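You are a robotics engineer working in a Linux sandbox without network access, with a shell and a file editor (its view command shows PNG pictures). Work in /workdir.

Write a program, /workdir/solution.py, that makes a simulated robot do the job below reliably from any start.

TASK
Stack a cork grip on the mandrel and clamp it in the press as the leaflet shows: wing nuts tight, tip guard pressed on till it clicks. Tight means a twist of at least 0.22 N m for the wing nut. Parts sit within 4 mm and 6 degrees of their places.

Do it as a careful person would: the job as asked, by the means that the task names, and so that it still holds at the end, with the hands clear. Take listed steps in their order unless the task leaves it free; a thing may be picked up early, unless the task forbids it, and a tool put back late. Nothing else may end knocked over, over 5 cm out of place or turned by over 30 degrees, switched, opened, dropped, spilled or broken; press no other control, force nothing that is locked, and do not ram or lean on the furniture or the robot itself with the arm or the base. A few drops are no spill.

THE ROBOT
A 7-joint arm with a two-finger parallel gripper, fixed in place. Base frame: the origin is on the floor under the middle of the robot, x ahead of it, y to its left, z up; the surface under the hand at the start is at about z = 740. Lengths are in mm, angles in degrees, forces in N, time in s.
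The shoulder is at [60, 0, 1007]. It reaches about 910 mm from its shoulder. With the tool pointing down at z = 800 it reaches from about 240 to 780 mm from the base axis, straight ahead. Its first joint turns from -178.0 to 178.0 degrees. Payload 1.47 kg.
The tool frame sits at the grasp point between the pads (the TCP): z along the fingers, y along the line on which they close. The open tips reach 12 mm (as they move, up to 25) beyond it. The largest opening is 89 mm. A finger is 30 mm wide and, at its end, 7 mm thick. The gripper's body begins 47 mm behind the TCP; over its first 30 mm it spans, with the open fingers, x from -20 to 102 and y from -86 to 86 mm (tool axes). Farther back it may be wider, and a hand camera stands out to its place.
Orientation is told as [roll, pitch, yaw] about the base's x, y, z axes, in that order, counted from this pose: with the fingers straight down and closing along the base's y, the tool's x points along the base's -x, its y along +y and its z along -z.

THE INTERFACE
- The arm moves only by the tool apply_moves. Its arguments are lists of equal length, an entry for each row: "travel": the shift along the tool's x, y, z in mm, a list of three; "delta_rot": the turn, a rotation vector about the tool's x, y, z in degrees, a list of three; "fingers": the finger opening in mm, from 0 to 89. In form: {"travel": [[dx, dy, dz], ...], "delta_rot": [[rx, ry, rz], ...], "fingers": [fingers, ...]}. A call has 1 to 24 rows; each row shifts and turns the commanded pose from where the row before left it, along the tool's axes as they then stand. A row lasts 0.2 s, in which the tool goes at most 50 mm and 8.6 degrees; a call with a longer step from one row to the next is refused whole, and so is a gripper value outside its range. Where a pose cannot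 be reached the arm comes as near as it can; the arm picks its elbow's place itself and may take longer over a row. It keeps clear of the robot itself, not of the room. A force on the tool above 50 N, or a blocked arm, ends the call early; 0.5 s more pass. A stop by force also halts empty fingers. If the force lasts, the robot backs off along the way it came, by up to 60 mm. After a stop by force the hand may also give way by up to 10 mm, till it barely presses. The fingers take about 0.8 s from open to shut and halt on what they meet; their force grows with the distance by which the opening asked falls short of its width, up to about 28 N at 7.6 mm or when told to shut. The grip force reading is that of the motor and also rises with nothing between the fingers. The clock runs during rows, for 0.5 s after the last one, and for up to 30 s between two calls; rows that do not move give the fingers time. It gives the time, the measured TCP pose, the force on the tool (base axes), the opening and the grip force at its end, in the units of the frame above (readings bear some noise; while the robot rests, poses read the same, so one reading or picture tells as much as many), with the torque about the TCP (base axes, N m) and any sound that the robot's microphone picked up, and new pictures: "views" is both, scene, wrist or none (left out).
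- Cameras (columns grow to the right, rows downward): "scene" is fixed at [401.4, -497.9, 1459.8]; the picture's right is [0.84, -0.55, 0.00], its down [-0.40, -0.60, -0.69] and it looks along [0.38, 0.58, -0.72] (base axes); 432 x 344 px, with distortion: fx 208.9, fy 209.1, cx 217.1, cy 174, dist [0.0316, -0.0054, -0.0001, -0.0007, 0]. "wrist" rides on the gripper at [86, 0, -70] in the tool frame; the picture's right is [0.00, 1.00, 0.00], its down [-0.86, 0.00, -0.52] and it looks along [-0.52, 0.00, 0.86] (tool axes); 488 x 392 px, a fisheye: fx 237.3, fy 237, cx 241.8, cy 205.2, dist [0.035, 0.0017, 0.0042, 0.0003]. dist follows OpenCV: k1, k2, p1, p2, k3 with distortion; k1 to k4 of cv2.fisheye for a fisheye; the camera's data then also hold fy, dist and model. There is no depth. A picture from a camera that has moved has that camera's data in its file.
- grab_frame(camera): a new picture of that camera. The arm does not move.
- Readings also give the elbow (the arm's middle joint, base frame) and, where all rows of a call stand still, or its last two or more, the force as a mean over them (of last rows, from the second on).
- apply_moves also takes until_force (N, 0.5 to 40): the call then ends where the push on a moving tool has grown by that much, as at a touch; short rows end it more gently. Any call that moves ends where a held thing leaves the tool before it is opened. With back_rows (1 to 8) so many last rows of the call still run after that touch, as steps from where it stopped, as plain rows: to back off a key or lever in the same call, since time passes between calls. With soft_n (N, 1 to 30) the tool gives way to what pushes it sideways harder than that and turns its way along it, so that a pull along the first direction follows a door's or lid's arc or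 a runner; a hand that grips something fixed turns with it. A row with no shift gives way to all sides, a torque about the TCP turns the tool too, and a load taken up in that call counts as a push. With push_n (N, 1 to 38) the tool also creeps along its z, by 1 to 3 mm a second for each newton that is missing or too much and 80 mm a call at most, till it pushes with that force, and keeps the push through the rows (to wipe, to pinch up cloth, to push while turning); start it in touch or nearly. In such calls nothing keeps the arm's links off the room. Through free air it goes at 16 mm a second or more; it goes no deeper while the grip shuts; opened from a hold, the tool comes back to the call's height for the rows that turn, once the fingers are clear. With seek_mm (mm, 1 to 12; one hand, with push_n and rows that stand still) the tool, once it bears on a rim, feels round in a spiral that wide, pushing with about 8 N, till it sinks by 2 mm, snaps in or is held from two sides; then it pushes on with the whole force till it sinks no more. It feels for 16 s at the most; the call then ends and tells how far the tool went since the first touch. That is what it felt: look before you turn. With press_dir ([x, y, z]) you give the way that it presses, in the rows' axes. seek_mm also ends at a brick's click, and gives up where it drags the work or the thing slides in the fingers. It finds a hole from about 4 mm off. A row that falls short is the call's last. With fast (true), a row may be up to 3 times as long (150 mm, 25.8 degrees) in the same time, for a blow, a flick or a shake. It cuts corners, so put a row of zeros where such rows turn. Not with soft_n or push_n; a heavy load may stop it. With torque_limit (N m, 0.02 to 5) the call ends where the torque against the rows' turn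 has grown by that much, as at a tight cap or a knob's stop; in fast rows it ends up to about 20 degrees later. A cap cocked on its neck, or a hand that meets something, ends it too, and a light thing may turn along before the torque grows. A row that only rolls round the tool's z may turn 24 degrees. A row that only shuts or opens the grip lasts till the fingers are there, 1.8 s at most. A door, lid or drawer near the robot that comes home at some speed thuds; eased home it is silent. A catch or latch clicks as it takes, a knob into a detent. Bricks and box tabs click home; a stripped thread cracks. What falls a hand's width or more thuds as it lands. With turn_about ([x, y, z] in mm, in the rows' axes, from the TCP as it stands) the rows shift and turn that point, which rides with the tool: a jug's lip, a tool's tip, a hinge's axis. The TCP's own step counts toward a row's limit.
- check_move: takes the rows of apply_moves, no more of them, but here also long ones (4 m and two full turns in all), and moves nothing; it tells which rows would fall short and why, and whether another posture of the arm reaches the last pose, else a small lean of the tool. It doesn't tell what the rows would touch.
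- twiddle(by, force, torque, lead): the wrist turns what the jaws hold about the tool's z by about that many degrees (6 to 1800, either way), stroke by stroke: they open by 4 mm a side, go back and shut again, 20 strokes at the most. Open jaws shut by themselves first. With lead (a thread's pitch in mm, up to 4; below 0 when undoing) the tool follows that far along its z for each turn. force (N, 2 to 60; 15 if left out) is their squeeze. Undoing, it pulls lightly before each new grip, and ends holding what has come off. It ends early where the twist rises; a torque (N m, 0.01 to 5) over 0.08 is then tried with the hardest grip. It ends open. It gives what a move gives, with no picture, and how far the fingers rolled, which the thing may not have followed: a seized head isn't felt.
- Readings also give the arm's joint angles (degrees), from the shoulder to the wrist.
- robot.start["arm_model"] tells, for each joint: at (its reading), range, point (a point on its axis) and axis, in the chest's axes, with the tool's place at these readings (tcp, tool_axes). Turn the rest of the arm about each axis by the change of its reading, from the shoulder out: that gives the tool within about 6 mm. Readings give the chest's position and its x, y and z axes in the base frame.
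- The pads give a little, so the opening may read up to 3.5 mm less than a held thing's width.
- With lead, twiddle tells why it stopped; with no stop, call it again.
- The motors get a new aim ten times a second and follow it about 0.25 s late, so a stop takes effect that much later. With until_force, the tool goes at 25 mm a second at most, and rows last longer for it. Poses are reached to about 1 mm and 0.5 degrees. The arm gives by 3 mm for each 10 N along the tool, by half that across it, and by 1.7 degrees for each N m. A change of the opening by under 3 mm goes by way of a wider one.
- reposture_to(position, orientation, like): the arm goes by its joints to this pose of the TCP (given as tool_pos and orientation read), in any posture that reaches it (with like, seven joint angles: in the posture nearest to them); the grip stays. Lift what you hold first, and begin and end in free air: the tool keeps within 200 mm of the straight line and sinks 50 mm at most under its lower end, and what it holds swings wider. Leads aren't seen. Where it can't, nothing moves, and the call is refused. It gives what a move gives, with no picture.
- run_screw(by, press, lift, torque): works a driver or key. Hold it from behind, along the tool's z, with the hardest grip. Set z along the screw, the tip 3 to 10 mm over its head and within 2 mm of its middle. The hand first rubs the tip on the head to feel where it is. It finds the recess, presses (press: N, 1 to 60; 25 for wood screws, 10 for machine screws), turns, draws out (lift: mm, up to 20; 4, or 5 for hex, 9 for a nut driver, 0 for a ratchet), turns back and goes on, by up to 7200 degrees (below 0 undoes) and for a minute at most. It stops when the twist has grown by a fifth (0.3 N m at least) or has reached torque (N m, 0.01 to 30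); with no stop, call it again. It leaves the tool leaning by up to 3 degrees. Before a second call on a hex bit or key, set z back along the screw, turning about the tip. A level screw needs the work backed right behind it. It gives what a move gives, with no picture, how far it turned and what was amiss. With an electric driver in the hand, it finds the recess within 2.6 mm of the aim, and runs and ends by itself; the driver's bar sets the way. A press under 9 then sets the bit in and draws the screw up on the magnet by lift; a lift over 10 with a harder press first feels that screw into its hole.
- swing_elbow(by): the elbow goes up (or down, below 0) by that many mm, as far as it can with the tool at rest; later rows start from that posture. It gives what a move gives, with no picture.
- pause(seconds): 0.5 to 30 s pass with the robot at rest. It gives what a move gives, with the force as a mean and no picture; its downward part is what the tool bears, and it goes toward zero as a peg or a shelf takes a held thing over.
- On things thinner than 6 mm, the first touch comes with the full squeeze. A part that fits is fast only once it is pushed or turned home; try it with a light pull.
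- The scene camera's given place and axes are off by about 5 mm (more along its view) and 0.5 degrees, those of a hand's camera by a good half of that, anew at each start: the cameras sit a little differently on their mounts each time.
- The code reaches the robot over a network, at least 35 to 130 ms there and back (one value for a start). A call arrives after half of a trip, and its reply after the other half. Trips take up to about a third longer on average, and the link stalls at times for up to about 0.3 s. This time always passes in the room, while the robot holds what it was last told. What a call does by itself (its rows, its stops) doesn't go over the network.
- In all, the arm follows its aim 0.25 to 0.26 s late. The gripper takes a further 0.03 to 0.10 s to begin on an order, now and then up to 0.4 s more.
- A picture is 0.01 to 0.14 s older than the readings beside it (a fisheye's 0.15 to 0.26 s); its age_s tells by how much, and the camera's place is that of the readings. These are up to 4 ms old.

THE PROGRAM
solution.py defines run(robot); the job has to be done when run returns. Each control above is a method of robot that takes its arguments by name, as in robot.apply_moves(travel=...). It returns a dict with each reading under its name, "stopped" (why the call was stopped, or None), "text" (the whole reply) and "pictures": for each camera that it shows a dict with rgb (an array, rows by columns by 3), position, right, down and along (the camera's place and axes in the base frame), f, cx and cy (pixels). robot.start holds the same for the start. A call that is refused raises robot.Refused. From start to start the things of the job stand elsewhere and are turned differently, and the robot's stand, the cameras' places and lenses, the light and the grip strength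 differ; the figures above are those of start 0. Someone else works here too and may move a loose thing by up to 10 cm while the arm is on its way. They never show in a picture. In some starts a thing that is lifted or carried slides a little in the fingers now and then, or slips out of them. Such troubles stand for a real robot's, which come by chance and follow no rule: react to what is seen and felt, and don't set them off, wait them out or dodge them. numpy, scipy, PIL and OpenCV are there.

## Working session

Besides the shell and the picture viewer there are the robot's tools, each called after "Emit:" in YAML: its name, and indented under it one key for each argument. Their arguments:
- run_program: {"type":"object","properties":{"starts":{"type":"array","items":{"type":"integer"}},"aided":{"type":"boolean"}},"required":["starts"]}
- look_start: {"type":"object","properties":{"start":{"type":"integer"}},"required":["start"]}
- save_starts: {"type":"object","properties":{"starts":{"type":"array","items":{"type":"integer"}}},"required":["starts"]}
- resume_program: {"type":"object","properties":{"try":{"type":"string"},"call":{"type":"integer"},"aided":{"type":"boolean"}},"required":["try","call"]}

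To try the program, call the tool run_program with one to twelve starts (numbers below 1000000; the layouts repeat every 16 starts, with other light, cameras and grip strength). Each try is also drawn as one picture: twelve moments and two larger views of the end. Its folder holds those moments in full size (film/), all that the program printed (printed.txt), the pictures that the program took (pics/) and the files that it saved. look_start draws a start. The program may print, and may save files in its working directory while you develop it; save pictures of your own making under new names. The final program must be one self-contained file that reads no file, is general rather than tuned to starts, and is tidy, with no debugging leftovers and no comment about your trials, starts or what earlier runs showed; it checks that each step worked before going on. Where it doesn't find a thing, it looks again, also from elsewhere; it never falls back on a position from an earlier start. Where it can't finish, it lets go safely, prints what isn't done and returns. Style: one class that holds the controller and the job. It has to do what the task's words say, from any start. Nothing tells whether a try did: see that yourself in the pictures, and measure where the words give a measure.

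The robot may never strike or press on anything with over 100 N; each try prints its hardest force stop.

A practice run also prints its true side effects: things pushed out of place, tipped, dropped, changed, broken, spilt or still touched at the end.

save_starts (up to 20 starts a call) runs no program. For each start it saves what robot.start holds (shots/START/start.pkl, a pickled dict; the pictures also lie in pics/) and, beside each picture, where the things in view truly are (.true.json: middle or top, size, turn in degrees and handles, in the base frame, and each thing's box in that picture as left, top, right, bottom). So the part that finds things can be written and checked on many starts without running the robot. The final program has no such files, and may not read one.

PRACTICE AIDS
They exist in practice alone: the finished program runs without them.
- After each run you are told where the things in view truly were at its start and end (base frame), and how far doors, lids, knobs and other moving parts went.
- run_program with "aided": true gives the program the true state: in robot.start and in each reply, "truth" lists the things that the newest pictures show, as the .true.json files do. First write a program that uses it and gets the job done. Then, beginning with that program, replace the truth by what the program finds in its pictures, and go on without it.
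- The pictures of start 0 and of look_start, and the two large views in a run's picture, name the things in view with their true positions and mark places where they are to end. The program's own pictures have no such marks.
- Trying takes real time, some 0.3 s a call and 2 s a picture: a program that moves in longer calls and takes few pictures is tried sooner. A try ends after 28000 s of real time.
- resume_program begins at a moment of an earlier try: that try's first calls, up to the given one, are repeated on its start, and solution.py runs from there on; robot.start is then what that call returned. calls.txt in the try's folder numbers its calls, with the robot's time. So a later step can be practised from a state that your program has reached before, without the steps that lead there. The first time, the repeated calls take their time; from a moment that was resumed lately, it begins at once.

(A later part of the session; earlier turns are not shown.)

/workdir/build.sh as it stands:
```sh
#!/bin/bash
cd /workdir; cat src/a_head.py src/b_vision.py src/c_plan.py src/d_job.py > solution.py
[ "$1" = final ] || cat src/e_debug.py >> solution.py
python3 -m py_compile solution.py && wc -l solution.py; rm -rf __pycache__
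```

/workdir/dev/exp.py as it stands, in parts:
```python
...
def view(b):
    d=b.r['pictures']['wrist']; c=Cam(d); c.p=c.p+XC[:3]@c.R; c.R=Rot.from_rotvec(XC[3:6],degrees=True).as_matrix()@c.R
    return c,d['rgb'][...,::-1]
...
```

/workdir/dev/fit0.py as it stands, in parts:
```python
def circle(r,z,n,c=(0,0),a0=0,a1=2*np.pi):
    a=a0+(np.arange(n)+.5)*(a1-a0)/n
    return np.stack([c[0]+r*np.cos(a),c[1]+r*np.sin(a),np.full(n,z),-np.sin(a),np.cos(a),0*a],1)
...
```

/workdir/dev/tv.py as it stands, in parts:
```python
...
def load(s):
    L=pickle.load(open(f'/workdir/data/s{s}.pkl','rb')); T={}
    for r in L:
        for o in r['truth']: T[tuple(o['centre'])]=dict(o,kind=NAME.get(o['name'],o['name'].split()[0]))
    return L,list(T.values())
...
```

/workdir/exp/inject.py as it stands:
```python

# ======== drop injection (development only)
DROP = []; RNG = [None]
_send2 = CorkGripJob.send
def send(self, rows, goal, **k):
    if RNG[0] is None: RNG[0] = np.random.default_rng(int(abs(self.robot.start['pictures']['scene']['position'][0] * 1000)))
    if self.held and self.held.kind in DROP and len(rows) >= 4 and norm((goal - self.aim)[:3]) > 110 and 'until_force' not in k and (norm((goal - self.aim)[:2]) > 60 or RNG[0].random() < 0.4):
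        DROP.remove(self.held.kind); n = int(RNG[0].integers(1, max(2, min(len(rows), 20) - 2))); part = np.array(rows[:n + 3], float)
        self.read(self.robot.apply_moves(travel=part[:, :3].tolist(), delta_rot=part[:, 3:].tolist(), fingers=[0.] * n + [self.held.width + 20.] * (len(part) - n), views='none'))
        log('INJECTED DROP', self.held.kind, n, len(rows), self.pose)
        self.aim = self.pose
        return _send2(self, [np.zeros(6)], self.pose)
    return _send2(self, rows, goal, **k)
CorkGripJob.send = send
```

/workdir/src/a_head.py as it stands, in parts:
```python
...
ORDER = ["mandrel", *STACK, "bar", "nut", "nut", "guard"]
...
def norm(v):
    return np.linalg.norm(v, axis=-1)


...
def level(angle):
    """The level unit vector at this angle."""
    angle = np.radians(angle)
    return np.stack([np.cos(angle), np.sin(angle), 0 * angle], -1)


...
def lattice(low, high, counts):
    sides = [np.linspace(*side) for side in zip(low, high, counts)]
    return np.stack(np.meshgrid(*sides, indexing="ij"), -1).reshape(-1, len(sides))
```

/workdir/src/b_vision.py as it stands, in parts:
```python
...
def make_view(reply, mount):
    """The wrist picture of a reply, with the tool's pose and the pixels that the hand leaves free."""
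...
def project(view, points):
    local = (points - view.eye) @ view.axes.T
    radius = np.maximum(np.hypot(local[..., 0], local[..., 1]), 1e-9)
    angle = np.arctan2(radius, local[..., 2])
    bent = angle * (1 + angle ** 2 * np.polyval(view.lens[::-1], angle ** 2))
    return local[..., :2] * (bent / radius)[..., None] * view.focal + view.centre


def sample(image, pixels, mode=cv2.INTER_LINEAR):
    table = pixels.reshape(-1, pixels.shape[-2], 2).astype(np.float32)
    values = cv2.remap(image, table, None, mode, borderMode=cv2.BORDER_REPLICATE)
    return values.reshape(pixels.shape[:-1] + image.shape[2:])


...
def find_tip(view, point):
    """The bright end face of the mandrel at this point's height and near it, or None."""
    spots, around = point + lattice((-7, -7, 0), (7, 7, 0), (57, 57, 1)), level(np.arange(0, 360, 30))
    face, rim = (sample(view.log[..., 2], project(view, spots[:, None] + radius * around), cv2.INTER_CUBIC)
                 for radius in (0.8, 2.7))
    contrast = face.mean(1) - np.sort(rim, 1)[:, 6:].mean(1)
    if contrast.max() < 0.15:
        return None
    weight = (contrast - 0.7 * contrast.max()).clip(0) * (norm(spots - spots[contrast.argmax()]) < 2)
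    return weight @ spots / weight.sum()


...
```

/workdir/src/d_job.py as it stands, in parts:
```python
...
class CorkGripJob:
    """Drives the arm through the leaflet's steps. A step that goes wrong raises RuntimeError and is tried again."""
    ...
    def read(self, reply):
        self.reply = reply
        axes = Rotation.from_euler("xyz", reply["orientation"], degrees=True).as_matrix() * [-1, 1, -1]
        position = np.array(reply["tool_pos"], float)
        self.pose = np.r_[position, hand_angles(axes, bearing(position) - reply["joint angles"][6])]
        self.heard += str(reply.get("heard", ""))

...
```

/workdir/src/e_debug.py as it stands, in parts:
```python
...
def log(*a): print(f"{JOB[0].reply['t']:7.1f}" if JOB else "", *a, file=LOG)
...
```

```bash
cd /workdir && sed -n 104,234p runs/038_start110/log.txt | cut -c1-230; grep -h "  tip " runs/03[68]_*/log.txt | grep None | head -30; grep -h "  tip " runs/038_*/log.txt | wc -l
```

```text
  135.2   fit <genexpr> top [ 599.2 -170.1  779.5] d [-0.8 -0.3  1.8] [0. 0. 0.] s 0.55 true None
  135.2 < part_sits True
  135.2 > attempt plain real 129
  135.2 > take ('plain', np.float64(0.0), array([356.8,  28.3, 766.1,   4.5,   0. ,   0. ]), 31.5, 45.5, 6.35, 0, 0) real 130
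  137.9       take 9 [ 355.4   28.8 1010.7    4.6   -0.1    0. ] err [-1.4  0.5  0.7  0.1 -0.1  0. ] F [-0.2, 0.4, -0.2] Tz 0.02 gap 44.8 j [15, -36, -7]   
  139.7       take 6 [357.7  27.6 834.4   4.6  -0.    0. ] err [ 0.9 -0.7 -1.7  0.1 -0.   0. ] F [0.1, 0.1, 0.0] Tz 0.02 gap 44.8 j [14, -20, -10]   
  139.7   fit take plain [356.5  28.6 740. ] d [-0.2  0.2  0. ] [0. 0. 0.] s 0.84 true ([357.0, 29.0, 746.0], [740.0, 753.0], 98.0, 0)
  140.5       take 1 [359.4  28.4 795.4   4.5  -0.1   0. ] err [ 2.9 -0.2  1.3 -0.  -0.1  0. ] F [-0.1, -0.3, 0.2] Tz -0.03 gap 44.8 j [15, -12, -10]   
  142.3       take 6 [356.2  28.5 766.1   4.6  -0.    0. ] err [-0.3 -0.1  0.   0.1 -0.   0. ] F [0.7, -0.3, 0.0] Tz -0.01 gap 44.8 j [15, -6, -10]   
  143.5       take 1 [356.4  28.4 766.2   4.6  -0.    0. ] err [-0.  -0.1  0.1  0.  -0.   0. ] F [-0.3, 0.1, 0.0] Tz 0.01 gap 31.7 j [15, -6, -10]   
  145.4       take 6 [ 354.4   29.7 1007.6    4.6   -0.     0. ] err [-2.1  1.1 -2.4  0.1 -0.   0. ] F [0.0, 0.3, -1.0] Tz 0.02 gap 31.7 j [15, -36, -7] foot [354.6  29.7 981.4] 
  148.3       thread_on_tip 7 [ 579.7 -167.2 1019.5    0.1    0.4    0.1] err [-0.2  2.6  0.3 -0.   0.4  0.1] F [-0.7, 0.5, -0.1] Tz -0.03 gap 0.0 j [4, 14, -26]   stopped in row 7: the held thing left the tool; the commanded pose
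  148.3 > let_go real 140
  150.5       let_go 1 [ 579.6 -167.1 1018.5    0.1    0.4    0.1] err [-0.1  0.1 -1.   0.   0.   0. ] F [-0.2, 0.1, 0.0] Tz 0.0 gap 39.9 j [4, 14, -26]   
  151.3       let_go 1 [ 579.6 -167.1 1018.5    0.1    0.4    0.1] err [-0.1  0.1 -1.   0.   0.   0. ] F [-0.8, 0.4, 0.0] Tz 0.0 gap 39.9 j [4, 14, -26]   
  151.3 > survey real 142
  153.5       survey 7 [ 423.3   65.4 1028.     8.8   14.9   -0.2] err [-1.4 -1.9 -2.  -0.2 -0.1 -0.2] F [-0.4, 0.6, 0.0] Tz 0.03 gap 88.6 j [16, -34, -5]   
  154.7       survey 3 [ 425.2   67.6 1029.5    9.1   15.     0. ] err [ 0.5  0.3 -0.5  0.1 -0.   0. ] F [0.6, -0.2, 0.6] Tz 0.01 gap 88.6 j [17, -33, -5]   
  157.1       survey 9 [ 375.7 -207.3 1029.9  -29.    14.8    0.2] err [-0.4  1.2 -0.1 -0.  -0.2  0.2] F [0.1, -0.8, 0.2] Tz -0.01 gap 88.6 j [-6, -34, -23]   
  159.5       survey 9 [ 657.2 -225.8 1031.7  -19.3   24.1    0.1] err [ 4.8 -1.2  1.7 -0.3  0.1  0.1] F [0.0, -0.5, 0.3] Tz 0.0 gap 88.6 j [1, 15, -24]   
  162.1       survey 10 [ 705.9  116.2 1026.9    9.3   25.9   -0.5] err [-5.2  3.6 -3.1  0.3 -0.1 -0.5] F [0.2, 0.4, -0.4] Tz -0.02 gap 88.6 j [19, 17, -10]   
  164.7       survey 10 [ 552.5  414.5 1031.9   37.2   24.2    0.2] err [ 1.4 -0.8  1.9  0.2  0.2  0.2] F [0.3, 0.2, 0.4] Tz 0.02 gap 88.6 j [40, 15, 0]   
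  167.1       survey 9 [ 292.4  313.6 1031.3   46.8   14.9    0. ] err [-0.9 -0.9  1.3 -0.2 -0.1  0. ] F [-0.4, 0.5, 0.0] Tz 0.01 gap 88.6 j [46, -29, 8]   
  169.7       survey 10 [560.2 158.9 999.1  99.9  10.2   0. ] err [ 0.2  1.9 -0.9 -0.1  0.2  0. ] F [-0.2, 0.2, 0.2] Tz -0.01 gap 88.6 j [38, 10, -27]   
  173.5       survey 16 [600.5  25.5 999.1   0.2  -0.1  -0.2] err [ 0.5 -1.5 -0.9  0.2 -0.1 -0.2] F [-0.4, 0.5, 0.6] Tz 0.01 gap 88.6 j [39, 16, -42]   
  177.3       survey 16 [ 560.4 -103.2 1000.3 -100.     9.7    0. ] err [ 0.4 -0.2  0.3  0.  -0.3  0. ] F [0.4, -0.4, -0.4] Tz 0.0 gap 88.6 j [47, 13, -60]   
  177.3 > look_closely ('plain', array([ 536.9, -153.2,  740. ])) real 168
  182.5       near_views 7 [ 509.2 -169.  1008.1 -150.9   -0.1    0.1] err [-1.5 -1.2 -1.9  0.  -0.1  0.1] F [-0.3, -0.6, 0.4] Tz 0.03 gap 69.6 j [51, 2, -72]   
  184.5       near_views 7 [ 510.1 -166.1  799.8 -150.7   -0.     0.1] err [-0.6  1.7 -0.2  0.2 -0.   0.1] F [-0.3, 0.4, 0.0] Tz 0.03 gap 69.6 j [31, 27, -52]   
  186.7       near_views 6 [ 511.8 -169.1 1008.9 -150.7   -0.2    0.1] err [ 1.6 -2.7 -1.1  0.  -0.2  0. ] F [-0.2, 0.1, -0.2] Tz -0.01 gap 69.6 j [51, 3, -72]   
  191.5       near_views 21 [ 600.2   -1.4 1101.3   -0.1   -0.    -0.3] err [ 0.2 -1.4  1.3 -0.1 -0.  -0.3] F [-0.1, -0.7, 1.1] Tz 0.01 gap 69.6 j [37, 18, -46]   
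  191.5 > straighten real 176
  195.0       near_views 6 [ 536.  -155.7 1008.    29.2   25.1    0.1] err [-0.9 -2.5 -2.   0.1  0.1  0.1] F [-0.7, 0.5, -0.2] Tz -0.01 gap 69.6 j [-10, -6, -15]   
  196.8       near_views 6 [ 536.  -150.7  862.2   29.1   25.     0.1] err [-0.9  2.5  2.2  0.   0.   0.1] F [-0.2, 0.7, 0.4] Tz 0.04 gap 69.6 j [-9, 7, -13]   
  198.4       near_views 4 [ 537.7 -150.  1012.1   29.    25.    -0. ] err [ 1.5  1.2  2.1 -0.1 -0.  -0.1] F [0.0, 0.3, -0.3] Tz 0.0 gap 69.6 j [-10, -6, -15]   
  202.2       near_views 16 [ 515.  -133.8 1007.3  139.4   -0.1   -0. ] err [ 0.7 -0.2 -2.7  0.3 -0.1 -0. ] F [-0.5, -0.1, 0.6] Tz -0.01 gap 69.6 j [-6, 0, -10]   
  204.2       near_views 7 [ 513.4 -133.3  798.1  139.2   -0.     0. ] err [-0.9  0.3 -1.9  0.1 -0.   0. ] F [-0.6, -0.8, -0.1] Tz 0.0 gap 69.6 j [-8, 16, -9]   
  204.2   posture 3 [ 536.9 -153.2  740. ] -> plain 0.0 0 [ 537.4 -153.2  746.4] s 0.85 true ([537.0, -153.0, 746.0], [740.0, 753.0], 150.0, 0)
  204.2 parts [-2.3  0.4 -1.3  0.3 -0.  -0.1] bar 818 -176 0.93; plain 882 169 0.89; plain 362 -363 0.82; long 650 183 0.85; red 674 -367 0.97; long 529 -219 0.81; green 476 -79 0.78; black 833 33 0.79; guard 377 -459 1.00; nut 36
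  204.2 > take ('plain', np.float64(0.0), array([ 361.9, -363. ,  766.1,  -45.1,    0. ,    0. ]), 31.5, 45.5, 6.35, 0, 0) real 186
  208.2       take 6 [ 513.7 -134.8 1008.5  139.2   -0.     0. ] err [ 0.1 -1.4 -1.5  0.  -0.   0. ] F [0.6, -0.2, -0.5] Tz 0.01 gap 69.6 j [-7, -1, -9]   
  215.1       take 25 [ 364.2 -362.5 1010.6  -45.2   -0.    -0.1] err [ 2.3  0.5  0.6 -0.1 -0.  -0.1] F [0.4, 0.7, -0.2] Tz 0.03 gap 45.3 j [-27, -1, -22]   
  216.9       take 6 [ 360.7 -362.4  837.4  -45.2   -0.1   -0.1] err [-1.2  0.6  1.3 -0.1 -0.1 -0.1] F [-0.4, 0.1, 0.0] Tz -0.03 gap 45.3 j [-28, 12, -22]   
  216.9   fit take plain [ 361.6 -362.6  740. ] d [-0.4  0.5  0. ] [0. 0. 0.] s 0.82 true ([362.0, -363.0, 746.0], [740.0, 753.0], -39.0, 0)
  217.7       take 1 [ 362.1 -362.6  794.5  -45.3   -0.1   -0.1] err [ 0.5 -0.   0.4 -0.2 -0.1 -0.1] F [0.0, 0.0, -0.8] Tz -0.02 gap 45.3 j [-30, 17, -21]   
  219.5       take 6 [ 360.6 -363.   765.7  -45.2   -0.1   -0.1] err [-1.  -0.4 -0.4 -0.1 -0.1 -0.1] F [-1.0, 0.1, -0.2] Tz 0.0 gap 45.3 j [-31, 21, -19]   
  220.7       take 1 [ 360.2 -363.1  765.4  -45.3   -0.     0.4] err [-1.1 -0.4 -0.6 -0.2  0.   0.4] F [-0.6, 0.7, 0.3] Tz 0.01 gap 31.7 j [-31, 21, -19]   
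  222.6       take 6 [ 360.7 -362.1 1010.4  -44.9    0.2    0.3] err [-0.9  0.5  0.4  0.2  0.2  0.3] F [0.8, -0.3, -0.3] Tz 0.05 gap 31.7 j [-27, -1, -23] foot [ 361.3 -362.5  985. ] 
  224.7       thread_on_tip 7 [ 579.8 -170.1 1014.4    0.    -0.     0. ] err [ 0.4 -0.3 -4.  -0.1  0.   0. ] F [0.5, -0.9, 0.3] Tz -0.06 gap 31.7 j [-12, 14, -7] foot [ 580.4 -170.1  989. ] 
  225.9       check_hold 3 [ 580.2 -170.4 1017.7    0.    -0.1   -0. ] err [ 0.8 -0.6 -0.7 -0.1 -0.1 -0. ] F [0.1, 0.1, -0.2] Tz -0.01 gap 31.7 j [-12, 14, -7] foot [ 580.7 -170.4  992.3] 
  225.9   fit slide plain [ 580.7 -170.2  992.1] d [ 0.  -0.2  0.2] [0. 0. 0.] s 0.81 true ([581.0, -171.0, 999.0], [992.0, 1005.0], 7.0, 1)
  225.9   fit slide plain [ 580.9 -170.3  992.3] d [0.2 0.1 0. ] [0. 0. 0.] s 0.81 true ([581.0, -171.0, 999.0], [992.0, 1005.0], 7.0, 1)
  225.9   tip [ 599.3 -169.7  955. ] true ([600.0, -170.0, 849.0], [743.0, 955.0], 90.0, 0)
  225.9 > feel_in [ 599.3 -169.7  955. ] 0.10983911405799063 9 3 real 202
  227.5       touch_down 1 [ 598.2 -168.9  986.4    0.    -0.     0. ] err [-0.3  0.8 -1.  -0.1  0.   0. ] F [-0.3, -0.1, 0.0] Tz 0.0 gap 31.7 j [-12, 18, -7] foot [ 598.9 -168.9  961. ] 
  230.7       touch_down 13 [ 598.2 -170.4  972.2    0.    -0.1   -0. ] err [-0.3 -0.7  3.8 -0.1 -0.1 -0. ] F [0.2, 0.5, -0.5] Tz 0.01 gap 31.7 j [-12, 18, -7] foot [ 598.9 -170.4  946.8] 
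  232.5       touch_down 2 [ 599.  -170.   977.3    0.    -0.1   -0. ] err [ 0.2 -0.8  1.6 -0.1 -0.1 -0. ] F [0.6, 0.4, -0.2] Tz 0.0 gap 31.7 j [-12, 18, -7] foot [ 599.7 -170.   951.9] 
  234.3       touch_down 6 [ 597.6 -170.3  968.6    0.    -0.1   -0. ] err [-1.2 -1.1  0.2 -0.1 -0.1 -0. ] F [-0.4, -0.4, 0.2] Tz -0.02 gap 31.7 j [-12, 18, -7] foot [ 598.3 -170.3  943.2] 
  234.3 < feel_in True
  236.3       add_ring 7 [ 598.2 -169.1  934.7    0.    -0.1   -0. ] err [-1.1  0.7  0.3 -0.1 -0.1 -0. ] F [-0.5, -0.2, -0.7] Tz 0.04 gap 31.7 j [-12, 20, -7] foot [ 598.9 -169.1  909.3] 
  237.3       release 1 [ 598.2 -169.2  935.     0.3   -0.1    0. ] err [-0.8  0.4  0.5  0.2 -0.1  0. ] F [0.2, 0.1, 0.7] Tz 0.04 gap 42.4 j [-12, 20, -7]   
  237.3 > part_sits real 212
  238.3       looks_at 2 [ 593.8 -170.8 1011.3    0.3   -0.    -0.1] err [-5.2 -1.2  1.3  0.2  0.  -0.1] F [-0.6, -0.8, -0.7] Tz -0.04 gap 42.4 j [-12, 17, -7]   
  239.7       looks_at 4 [ 664.9 -169.9 1022.2    0.3   -0.1    0. ] err [-0.5 -0.2  2.2  0.2 -0.1  0. ] F [-1.6, -0.3, 0.3] Tz -0.01 gap 42.4 j [-12, 33, -6]   
  239.7   fit <genexpr> top [ 600.1 -169.5  804.4] d [0.1 0.2 1.3] [0. 0. 0.] s 0.62 true None
  239.7   fit <genexpr> top [ 599.2 -168.7  790. ] d [-0.8  1.1 -0.4] [0. 0. 0.] s 0.33 true None
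  239.7 < part_sits True
  239.7 > attempt plain real 215
  239.7 > take ('plain', np.float64(0.0), array([ 534.5, -153.9,  767.7, -165.9,   -7. ,    0. ]), 31.5, 45.5, 6.35, -7, 8) real 215
  245.2       take 23 [ 536.3 -153.4 1009.  -165.9   -6.9    0.2] err [ 1.8  0.5 -1.   0.   0.1  0.2] F [-0.1, 0.9, -0.1] Tz 0.02 gap 45.8 j [4, 0, -24]   
  247.0       take 6 [ 538.4 -151.3  840.5 -165.7   -7.1    0.1] err [ 3.9  2.6  2.8  0.2 -0.1  0.1] F [0.1, -0.5, 0.9] Tz 0.03 gap 45.8 j [3, 14, -22]   
  247.0   fit take plain [ 537.9 -152.5  740. ] d [0.5 0.6 0. ] [0. 0. 0.] s 0.86 true ([537.0, -153.0, 746.0], [740.0, 753.0], 150.0, 0)
  248.0       take 1 [ 535.2 -153.2  797.6 -165.7   -7.2    0.1] err [ 0.2  0.1  1.9  0.2 -0.2  0.1] F [-0.4, 0.3, 0.7] Tz 0.0 gap 45.8 j [1, 19, -20]   
  249.9       take 6 [ 533.  -153.8  765.8 -166.1   -7.    -0.2] err [-2.  -0.5 -1.9 -0.2 -0.  -0.2] F [-0.2, -0.7, -0.2] Tz -0.01 gap 45.8 j [-1, 23, -17]   
  250.7       take 1 [ 534.3 -154.2  766.7 -166.    -7.    -0.2] err [-0.7 -0.9 -1.  -0.1  0.  -0.2] F [0.1, 0.5, 0.4] Tz -0.01 gap 45.8 j [-1, 23, -18]   
  251.9       take 1 [ 534.  -154.1  766.6 -166.    -7.    -0.1] err [-0.8 -0.5 -0.8 -0.1 -0.  -0. ] F [0.9, 0.2, 2.1] Tz 0.01 gap 30.9 j [0, 23, -18]   
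  253.9       take 6 [ 533.1 -155.7 1009.8 -166.1   -6.9   -0.2] err [-1.9 -2.4 -0.2 -0.2  0.1 -0.2] F [-0.3, -0.5, 0.2] Tz 0.04 gap 30.9 j [5, 0, -25] foot [ 537.1 -154.6  983.2] 
  259.1       thread_on_tip 23 [ 580.4 -169.1 1017.8    0.1   -6.8   -0. ] err [-1.   0.7 -1.8 -0.   0.2 -0. ] F [-0.4, 0.7, 0.2] Tz 0.0 gap 30.9 j [-7, 20, -12] foot [ 576.3 -169.1  991.2] 
  260.3       check_hold 3 [ 580.9 -169.4 1018.4    0.    -6.8    0. ] err [-0.5  0.4 -1.2 -0.1  0.2  0. ] F [0.2, -0.4, 0.8] Tz -0.06 gap 30.9 j [-7, 20, -12] foot [ 576.8 -169.4  991.8] 
  260.3   fit slide plain [ 576.8 -169.6  991.5] d [-0.   0.2  0.3] [0. 0. 0.] s 0.76 true ([578.0, -169.0, 998.0], [992.0, 1005.0], -45.0, 0)
  260.3   fit slide plain [ 577.  -169.6  991.8] d [ 0.2 -0.2  0. ] [0. 0. 0.] s 0.75 true ([578.0, -169.0, 998.0], [992.0, 1005.0], -45.0, 0)
  260.3   tip None true ([600.0, -170.0, 849.0], [743.0, 955.0], 90.0, 0)
  262.0       check_hold 5 [ 582.1 -174.6 1018.4   15.    -7.1   -0.1] err [ 0.3  0.1 -1.2 -0.1 -0.1 -0.1] F [0.2, -0.2, -0.2] Tz 0.01 gap 30.9 j [-8, 20, -11] foot [ 578.2 -175.7  991.8] 
  262.0   fit slide plain [ 578.2 -175.7  991.5] d [-0.   0.   0.3] [0. 0. 0.] s 0.79 true ([579.0, -175.0, 998.0], [992.0, 1005.0], -30.0, 0)
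  262.0   fit slide plain [ 578.5 -175.7  991.8] d [ 0.2 -0.   0. ] [0. 0. 0.] s 0.78 true ([579.0, -175.0, 998.0], [992.0, 1005.0], -30.0, 0)
  262.0   tip None true ([600.0, -170.0, 849.0], [743.0, 955.0], 90.0, 0)
  263.8       check_hold 6 [ 582.1 -164.2 1019.3  -14.7   -7.1   -0.2] err [ 0.5  0.7 -0.3  0.2 -0.1 -0.2] F [0.2, 0.1, -0.2] Tz -0.03 gap 30.9 j [-6, 21, -14] foot [ 578.4 -163.3  992.7] 
  263.8   fit slide plain [ 578.4 -163.3  992. ] d [ 0.  -0.   0.7] [0. 0. 0.] s 0.78 true ([579.0, -163.0, 999.0], [993.0, 1006.0], -60.0, 0)
  263.8   fit slide plain [ 579.1 -163.5  992.7] d [ 0.7 -0.   0. ] [0. 0. 0.] s 0.76 true ([579.0, -163.0, 999.0], [993.0, 1006.0], -60.0, 0)
  263.8   tip None true ([600.0, -170.0, 849.0], [743.0, 955.0], 90.0, 0)
  265.3       check_hold 4 [ 579.8 -168.7 1020.2   -0.1   -7.1   -0.1] err [-0.5  1.1  0.6 -0.2 -0.1 -0.1] F [0.0, -1.1, 0.1] Tz -0.03 gap 30.9 j [-8, 20, -12] foot [ 576.7 -168.7  993.6] 
  265.3   fit slide plain [ 576.7 -168.5  993.8] d [-0.  -0.2 -0.2] [0. 0. 0.] s 0.72 true ([577.0, -169.0, 1000.0], [994.0, 1007.0], -45.0, 0)
  265.3   fit slide plain [ 576.  -168.8  993.6] d [-0.7 -0.   0. ] [0. 0. 0.] s 0.74 true ([577.0, -169.0, 1000.0], [994.0, 1007.0], -45.0, 0)
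  265.3   tip None true ([600.0, -170.0, 849.0], [743.0, 955.0], 90.0, 0)
  265.3 > let_go real 241
  265.3 > put_down real 241
  265.3 > landing real 241
  265.3 < landing [ 438.  -181.4  766.6  -22.5   -7.    -0. ]
  267.8       put_down 9 [ 438.5 -182.1  785.9  -22.4   -6.7   -0. ] err [ 0.5 -0.7 -2.7  0.1  0.3 -0. ] F [0.0, 0.3, 0.3] Tz 0.0 gap 30.9 j [-10, 14, -15] foot [ 435.1 -180.7  759.3] 
  270.3       put_down 11 [ 437.6 -182.   766.7  -22.4   -6.8    0. ] err [-0.4 -0.6 12.1  0.1  0.2  0. ] F [-0.2, 0.7, -0.4] Tz -0.01 gap 30.9 j [-8, 17, -17] foot [ 434.2 -180.6  740.1] stopped in row 9: the force on the tool ch
  271.3       release 1 [ 437.6 -181.9  766.7  -22.3   -7.2    0.2] err [ 0.   0.1  0.   0.1 -0.4  0.2] F [-0.5, -0.2, -1.3] Tz 0.04 gap 42.5 j [-8, 17, -17]   
  273.3       let_go 7 [ 443.4 -181.4 1009.4  -22.3   -7.2    0.2] err [ 5.8  0.6 -0.6  0.1 -0.4  0.2] F [0.6, 0.3, -0.2] Tz 0.01 gap 42.5 j [-6, -4, -18]   
  274.1       let_go 1 [ 437.7 -183.4 1010.4  -22.3   -6.7    0. ] err [ 0.1 -1.4  0.4  0.1  0.1  0. ] F [-0.9, -0.6, 0.5] Tz 0.02 gap 42.5 j [-6, -6, -18]   
  274.1 > survey real 249
  275.6       survey 4 [ 422.6  -67.6 1029.1   -9.1   15.    -0.5] err [-2.1 -0.3 -0.9 -0.1  0.  -0.5] F [1.0, 0.0, -0.1] Tz -0.01 gap 88.7 j [-1, -34, -8]   
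  276.8       survey 3 [ 425.   -68.2 1030.2   -9.3   14.9    0.3] err [ 0.3 -0.9  0.2 -0.3 -0.1  0.3] F [-0.5, 0.2, 0.6] Tz -0.01 gap 88.7 j [-1, -33, -8]   
  279.2       survey 9 [ 292.6 -313.2 1025.1  -46.9   14.9    0.4] err [-0.7  1.3 -4.9  0.1 -0.1  0.4] F [0.2, 0.4, -0.9] Tz 0.0 gap 88.7 j [-22, -33, -27]   
  281.7       survey 9 [ 548.4 -415.2 1035.   -37.2   24.    -0.1] err [-2.7  0.1  5.  -0.2 -0.  -0.1] F [0.8, -0.1, -0.6] Tz -0.03 gap 88.7 j [-15, 16, -29]   
  284.3       survey 10 [ 711.7 -113.7 1029.3   -8.9   26.     0.1] err [ 0.6 -1.1 -0.7  0.1 -0.   0.1] F [0.1, 0.5, 0.7] Tz -0.01 gap 88.7 j [3, 18, -15]   
  286.9       survey 10 [ 653.7  222.8 1027.5   18.9   24.1   -0.1] err [ 1.3 -1.8 -2.5 -0.1  0.1 -0.1] F [-1.0, -0.4, 0.2] Tz -0.01 gap 88.7 j [22, 13, -1]   
  289.3       survey 9 [ 377.7  207.3 1029.5   29.2   14.8    0. ] err [ 1.6 -1.2 -0.5  0.2 -0.2  0. ] F [-0.5, 0.3, -0.9] Tz -0.03 gap 88.7 j [30, -31, 3]   
  292.4       survey 12 [ 559.   105.4 1001.6  100.    10.1    0.3] err [-1.   2.4  1.6  0.   0.1  0.3] F [-0.1, -0.1, -0.4] Tz -0.01 gap 88.7 j [31, 8, -25]   
  296.2       survey 16 [ 599.8  -27.4 1001.2    0.3    0.3    0.2] err [-0.2 -0.4  1.2  0.3  0.3  0.2] F [0.4, 0.5, 0.6] Tz 0.01 gap 88.7 j [31, 15, -38]   
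  300.0       survey 16 [ 557.7 -156.7 1002.5 -100.5   10.     0.2] err [-2.3  0.3  2.5 -0.5 -0.   0.2] F [-0.5, -0.7, 1.0] Tz 0.0 gap 88.7 j [37, 13, -56]   
  300.0 parts [-2.3  0.3 -1.3  0.3 -0.  -0.1] bar 818 -176 0.91; long 529 -219 0.87; long 650 183 0.87; plain 435 -181 0.85; red 673 -367 1.03; plain 882 170 0.90; green 476 -79 0.75; black 833 33 0.81; nut 360 -69 0.85; guard 377
  300.0 > take ('plain', np.float64(0.0), array([ 435. , -180.7,  766.1,  -22.6,    0. ,    0. ]), 31.5, 45.5, 6.35, 0, 0) real 278
  306.2       take 11 [ 435.4 -180.4 1007.6  -22.3   -0.1   -0.3] err [ 0.4  0.3 -2.4  0.3 -0.1 -0.3] F [-0.8, 0.4, -0.1] Tz 0.02 gap 45.9 j [40, -23, -57]   
  308.1       take 6 [ 437.2 -179.4  838.9  -22.8   -0.1    0.1] err [ 2.2  1.3  2.8 -0.2 -0.1  0.1] F [0.2, -0.6, -0.3] Tz -0.03 gap 45.9 j [51, 8, -76]   
  308.1   fit take plain [ 435. -180.  740.] d [-0.   0.7  0. ] [0. 0. 0.] s 0.82 true ([435.0, -181.0, 746.0], [740.0, 753.0], -68.0, 0)
  309.0       take 1 [ 434.5 -179.5  793.   -22.3   -0.2    0.1] err [-0.5  0.5 -1.1  0.3 -0.2  0.1] F [0.4, -0.5, 0.0] Tz -0.02 gap 45.9 j [37, 18, -61]   
  310.8       take 6 [ 434.8 -181.   766.3  -22.3   -0.     0.1] err [-0.2 -1.   0.2  0.3 -0.   0.1] F [-1.0, -0.1, 1.2] Tz 0.01 gap 45.9 j [31, 22, -54]   
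  312.0       take 1 [ 434.3 -181.   765.9  -22.3   -0.     0.1] err [-0.6 -0.7 -0.2  0.2 -0.   0.1] F [0.4, -0.6, -0.1] Tz 0.03 gap 30.7 j [30, 22, -54]   
  313.9       take 6 [ 435.1 -180.6 1011.8  -22.5    0.1    0. ] err [ 0.1 -0.6  1.8  0.1  0.1  0. ] F [0.3, 0.1, -0.6] Tz -0.01 gap 30.7 j [40, -24, -56] foot [ 435.4 -180.7  985.9] 
  315.3       thread_on_tip 4 [ 575.3 -171.8 1017.9    0.2   -0.     0. ] err [-4.4 -2.  -1.   0.1  0.   0. ] F [0.3, 0.1, 0.8] Tz -0.01 gap 30.7 j [33, 24, -63] foot [ 575.6 -171.8  992. ] 
  316.5       check_hold 3 [ 579.5 -168.8 1018.1    0.1   -0.     0. ] err [-0.2  1.  -0.8 -0.   0.   0. ] F [0.0, 0.4, 0.5] Tz -0.02 gap 30.7 j [32, 24, -62] foot [ 579.8 -168.8  992.2] 
  316.5   fit slide plain [ 579.8 -168.8  992. ] d [-0.  -0.   0.2] [0. 0. 0.] s 0.79 true ([580.0, -169.0, 998.0], [992.0, 1005.0], -45.0, 0)
  316.5   fit slide plain [ 579.8 -168.7  992.2] d [-0.   0.1  0. ] [0. 0. 0.] s 0.79 true ([580.0, -169.0, 998.0], [992.0, 1005.0], -45.0, 0)
  316.5   tip [ 599.6 -169.8  955. ] true ([600.0, -170.0, 849.0], [743.0, 955.0], 90.0, 0)
  316.5 > feel_in [ 599.6 -169.8  955. ] 0.10983911405799063 9 3 real 295
  318.1       touch_down 1 [ 599.3 -169.9  988.8    0.1   -0.     0. ] err [-0.  -0.1  0.9 -0.   0.   0. ] F [0.8, 0.4, -0.5] Tz -0.01 gap 30.7 j [28, 29, -59] foot [ 599.6 -169.9  962.9] 
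  320.3       touch_down 13 [ 601.5 -168.6  981.     0.1   -0.     0. ] err [ 2.2  1.2 12.1 -0.   0.   0. ] F [0.7, 0.7, 1.0] Tz -0.01 gap 30.7 j [28, 29, -58] foot [ 601.8 -168.6  955.1] stopped in row 8: the force on the tool ch
  260.3   tip None true ([600.0, -170.0, 849.0], [743.0, 955.0], 90.0, 0)
  262.0   tip None true ([600.0, -170.0, 849.0], [743.0, 955.0], 90.0, 0)
  263.8   tip None true ([600.0, -170.0, 849.0], [743.0, 955.0], 90.0, 0)
  265.3   tip None true ([600.0, -170.0, 849.0], [743.0, 955.0], 90.0, 0)
56
```

```bash
cd /workdir && cat dev/tv.py | head -40; cat > /tmp/v.py <<'P'
import sys,pickle,glob
sys.path.insert(0,'/workdir/dev')
exec(open('/workdir/src/a_head.py').read()); exec(open('/workdir/src/b_vision.py').read())
ims=[]
for f in sorted(glob.glob('/workdir/runs/038_start110/fit*.pkl')):
    d=pickle.load(open(f,'rb'))
    if d['who']=='tip':
        v=make_view(d['reply'],d['mount']); im=v.rgb.astype(np.uint8).copy(); p=project(v,d['place'])
        print(f,d['out'],p,d['reply']['orientation'])
        x,y=p.astype(int); c=im[max(0,y-60):y+60,x-60:x+60]; c=cv2.resize(c,(360,360),interpolation=cv2.INTER_CUBIC); cv2.circle(c,(180,180),20,(0,255,0),1); ims.append(c[...,::-1])
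ims=ims[3:11]
cv2.imwrite('/tmp/a.png',np.vstack([np.hstack(ims[:4]),np.hstack(ims[4:8])]))
P
python3 /tmp/v.py
```

```text
import pickle,sys,time,numpy as np
np.set_printoptions(precision=2,suppress=True,linewidth=200)
exec(open('/workdir/src/a_head.py').read()+open('/workdir/src/b_vision.py').read()+open('/workdir/src/c_plan.py').read())
NAME={'steel mandrel':'mandrel','press bar':'bar','wing nut':'nut','tip guard':'guard','cork grip leaflet':'leaflet'}
def load(s):
    L=pickle.load(open(f'/workdir/data/s{s}.pkl','rb')); T={}
    for r in L:
        for o in r['truth']: T[tuple(o['centre'])]=dict(o,kind=NAME.get(o['name'],o['name'].split()[0]))
    return L,list(T.values())
def near(T,p): return min(T,key=lambda o:norm(np.array(o['centre'][:2])-p[:2]))
def draw(view,kind,place,axes,size=30,k=5,gain=1.5):
    E=outline(kind,(view.eye-place)@axes); uv=project(view,place+E[:,:3]@axes.T); m=np.round((uv.min(0)+uv.max(0))/2)
    w=cv2.getRectSubPix(np.ascontiguousarray(view.rgb[...,::-1]).astype(np.uint8),(2*size+1,2*size+1),(float(np.clip(m[0],0,487)),float(np.clip(m[1],0,391))))
    w=cv2.resize(cv2.convertScaleAbs(w,alpha=gain),None,fx=k,fy=k,interpolation=cv2.INTER_CUBIC)
    for p in (uv-m+size+.5)*k-.5: cv2.circle(w,(int(p[0]*8),int(p[1]*8)),8,(0,255,0),-1,cv2.LINE_AA,3)
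    return w
sys.path.insert(0,'/workdir/dev')
from mont import mont
/workdir/runs/038_start110/fit003.pkl [ 599.19401084 -169.78068925  955.0001281 ] [239.93320635 176.120307  ] [0.1, 0.3, 180.0]
/workdir/runs/038_start110/fit007.pkl [ 599.226541   -169.94010856  955.        ] [240.67143714 176.47337155] [-0.1, 0.1, -179.8]
/workdir/runs/038_start110/fit013.pkl [ 599.53969603 -170.00592083  954.99997565] [241.76009267 181.68783864] [0.2, 0.0, -179.9]
/workdir/runs/038_start110/fit020.pkl [ 599.26854075 -169.7111123   954.99996291] [239.6266555  180.99524404] [0.0, -0.1, -180.0]
/workdir/runs/038_start110/fit026.pkl None [241.4291098  172.49112119] [0.0, -6.8, -180.0]
/workdir/runs/038_start110/fit029.pkl None [240.63971284 172.97599714] [0.1, -7.1, -165.0]
/workdir/runs/038_start110/fit032.pkl None [241.87680326 171.97772178] [0.2, -7.1, 165.3]
/workdir/runs/038_start110/fit035.pkl None [242.36993652 169.11911529] [0.1, -7.1, 179.9]
/workdir/runs/038_start110/fit039.pkl [ 599.58959682 -169.77661667  955.00002261] [242.44358921 179.79793897] [0.0, 0.0, -179.9]
/workdir/runs/038_start110/fit045.pkl [ 599.6664664  -169.47598972  955.        ] [240.89706039 180.76686007] [0.1, 0.1, -179.8]
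/workdir/runs/038_start110/fit051.pkl [ 599.51920636 -169.76139024  954.99997171] [240.49557405 180.17084997] [0.3, -0.2, -179.8]
/workdir/runs/038_start110/fit057.pkl [ 598.22867962 -169.30949346  954.99997417] [241.14455135 176.51207536] [0.0, -0.1, -179.9]
/workdir/runs/038_start110/fit063.pkl [ 599.65828309 -169.62624942  955.        ] [240.14186869 209.83463062] [0.2, 37.3, 180.0]
/workdir/runs/038_start110/fit070.pkl [ 599.59859504 -169.62077766  954.99995723] [241.45347568 177.83783151] [0.1, -0.2, -180.0]
/workdir/runs/038_start110/fit076.pkl [ 599.79903454 -169.85695353  954.9999852 ] [241.3999661  193.47953584] [0.1, 17.0, -179.9]
/workdir/runs/038_start110/fit094.pkl [ 599.98960282 -169.99498019  955.        ] [238.82929869 179.11526628] [0.2, -0.2, -179.8]
/workdir/runs/038_start110/fit096.pkl [ 599.8757495  -169.95751508  955.00001454] [242.58921774 179.47281723] [0.1, 0.1, -164.9]
```

View /tmp/a.png

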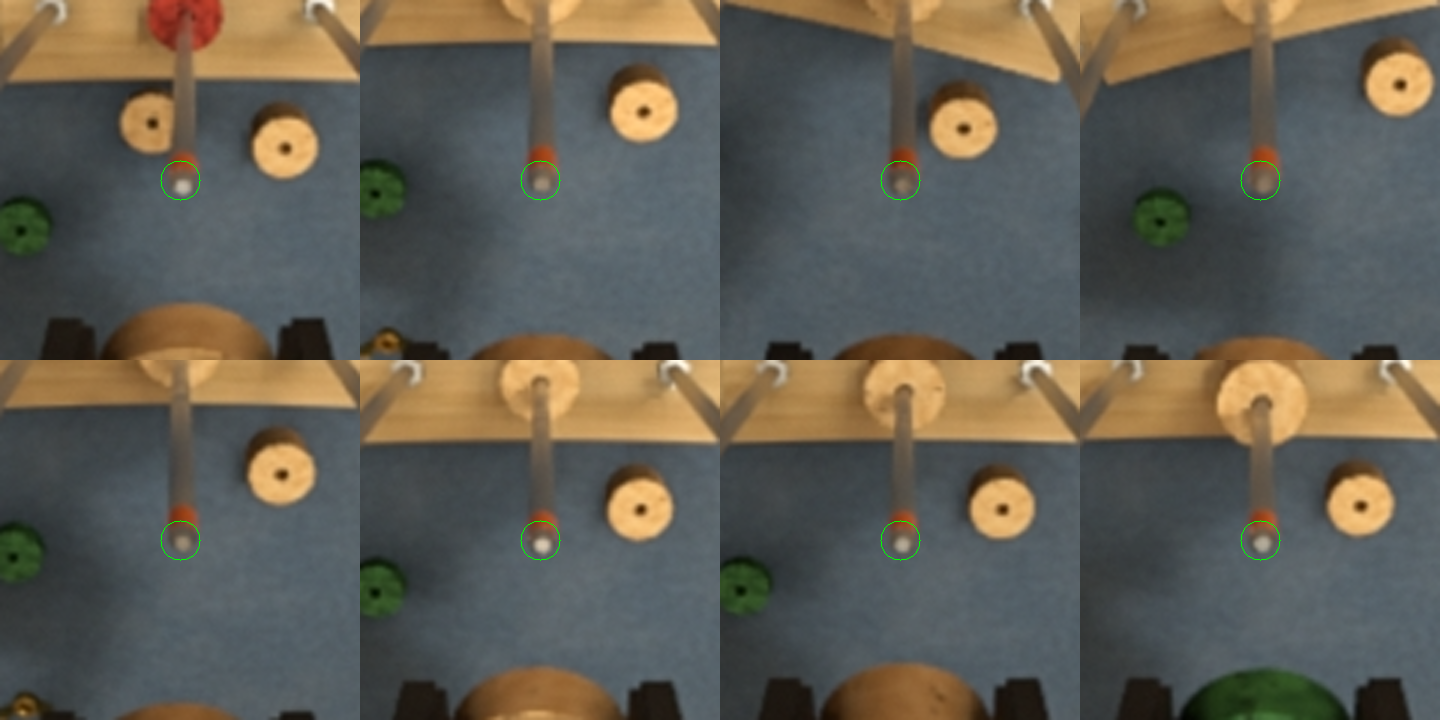

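```bash
cd /workdir && cat > /tmp/v.py <<'P'
import sys,pickle,glob
exec(open('/workdir/dev/tv.py').read())
def ft(view, point, ch):
    spots, around = point + lattice((-7, -7, 0), (7, 7, 0), (57, 57, 1)), level(np.arange(0, 360, 30))
    face, rim = (sample(view.log, project(view, spots[:, None] + radius * around), cv2.INTER_CUBIC)[...,ch] for radius in (0.8, 2.7))
    contrast = (face.mean(1) - np.sort(rim, 1)[:, 6:].mean(1)).max(-1)
    weight = (contrast - 0.7 * contrast.max()).clip(0) * (norm(spots - spots[contrast.argmax()]) < 2)
    return (weight @ spots / (weight.sum()+1e-9)), contrast.max()
R=[]
for f in sorted(glob.glob('/workdir/runs/03[0-9]_*/fit*.pkl')):
    d=pickle.load(open(f,'rb'))
    if d['who']=='tip':
        v=make_view(d['reply'],d['mount'])
        o=[ft(v,d['place'],ch) for ch in ([2],[1],[1,2])]
        # absent: look at shifted location
        n=[ft(v,d['place']+[0,25,0],ch)[1] for ch in ([2],[1],[1,2])]
        R.append((f,[x[1] for x in o],[norm(x[0]-o[0][0]) for x in o[1:]],n,[norm(x[0]-d['place']) for x in o]))
print(len(R))
C=np.array([r[1] for r in R]);D=np.array([r[2] for r in R]);N=np.array([r[3] for r in R])
print(np.percentile(C,[0,1,2,5,10,50],axis=0));print(np.percentile(D,[50,90,99,100],axis=0));print(np.percentile(N,[50,80,90,95,99,100],axis=0))
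for r in R:
    if r[1][0]<0.22 or r[2][1]>0.5: print(r[0][14:],np.array(r[1]),np.array(r[2]),np.array(r[4]))
P
python3 /tmp/v.py
```

```text
240
[[0.05 0.08 0.16]
 [0.12 0.11 0.2 ]
 [0.19 0.13 0.25]
 [0.3  0.2  0.32]
 [0.35 0.32 0.38]
 [0.51 0.55 0.56]]
[[0.09 0.05]
 [0.19 0.14]
 [5.28 0.22]
 [7.72 7.72]]
[[0.02 0.02 0.02]
 [0.02 0.03 0.03]
 [0.04 0.03 0.05]
 [0.06 0.17 0.25]
 [0.3  0.3  0.32]
 [0.36 0.39 0.39]]
031_start16/fit018.pkl [0.18 0.17 0.18] [5.43 0.  ] [0.93 4.83 0.93]
031_start17/fit060.pkl [0.2  0.28 0.28] [0.1 0.1] [0.69 0.6  0.6 ]
038_start107/fit013.pkl [0.21 0.08 0.21] [4.69 0.  ] [1.86 5.68 1.86]
038_start110/fit026.pkl [0.1  0.23 0.23] [0.18 0.18] [0.26 0.36 0.36]
038_start110/fit029.pkl [0.05 0.16 0.16] [7.72 7.72] [7.44 0.29 0.29]
038_start110/fit032.pkl [0.13 0.19 0.19] [0.32 0.32] [0.32 0.13 0.13]
038_start110/fit035.pkl [0.11 0.27 0.27] [0.22 0.22] [0.17 0.39 0.39]
```

```bash
cd /workdir && python3 - <<'P'
p='src/b_vision.py'; s=open(p).read()
s=s.replace('''    face, rim = (sample(view.log[..., 2], project(view, spots[:, None] + radius * around), cv2.INTER_CUBIC)
                 for radius in (0.8, 2.7))
    contrast = face.mean(1) - np.sort(rim, 1)[:, 6:].mean(1)
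    if contrast.max() < 0.15:''','''    face, rim = (sample(view.log, project(view, spots[:, None] + radius * around), cv2.INTER_CUBIC)[..., 1:]
                 for radius in (0.8, 2.7))
    contrast = (face.mean(1) - np.sort(rim, 1)[:, 6:].mean(1)).max(1)
    if contrast.max() < 0.12:''')
open(p,'w').write(s)
P
cat > exp/short.py <<'P'

# ======== shortened job for recovery tests (development only)
PROBE = False
ORDER[:] = ["mandrel", "long", "long", "nut", "nut", "guard"]
CorkGripJob.clamp = lambda self: None
CorkGripJob.fetch_awkward_parts = lambda self: None
DROP += ["mandrel", "long", "long", "nut", "nut", "guard"]
P
./build.sh && cat exp/inject.py exp/short.py >> solution.py && python3 -m py_compile solution.py; rm -rf __pycache__
```

```text
1479 solution.py
```

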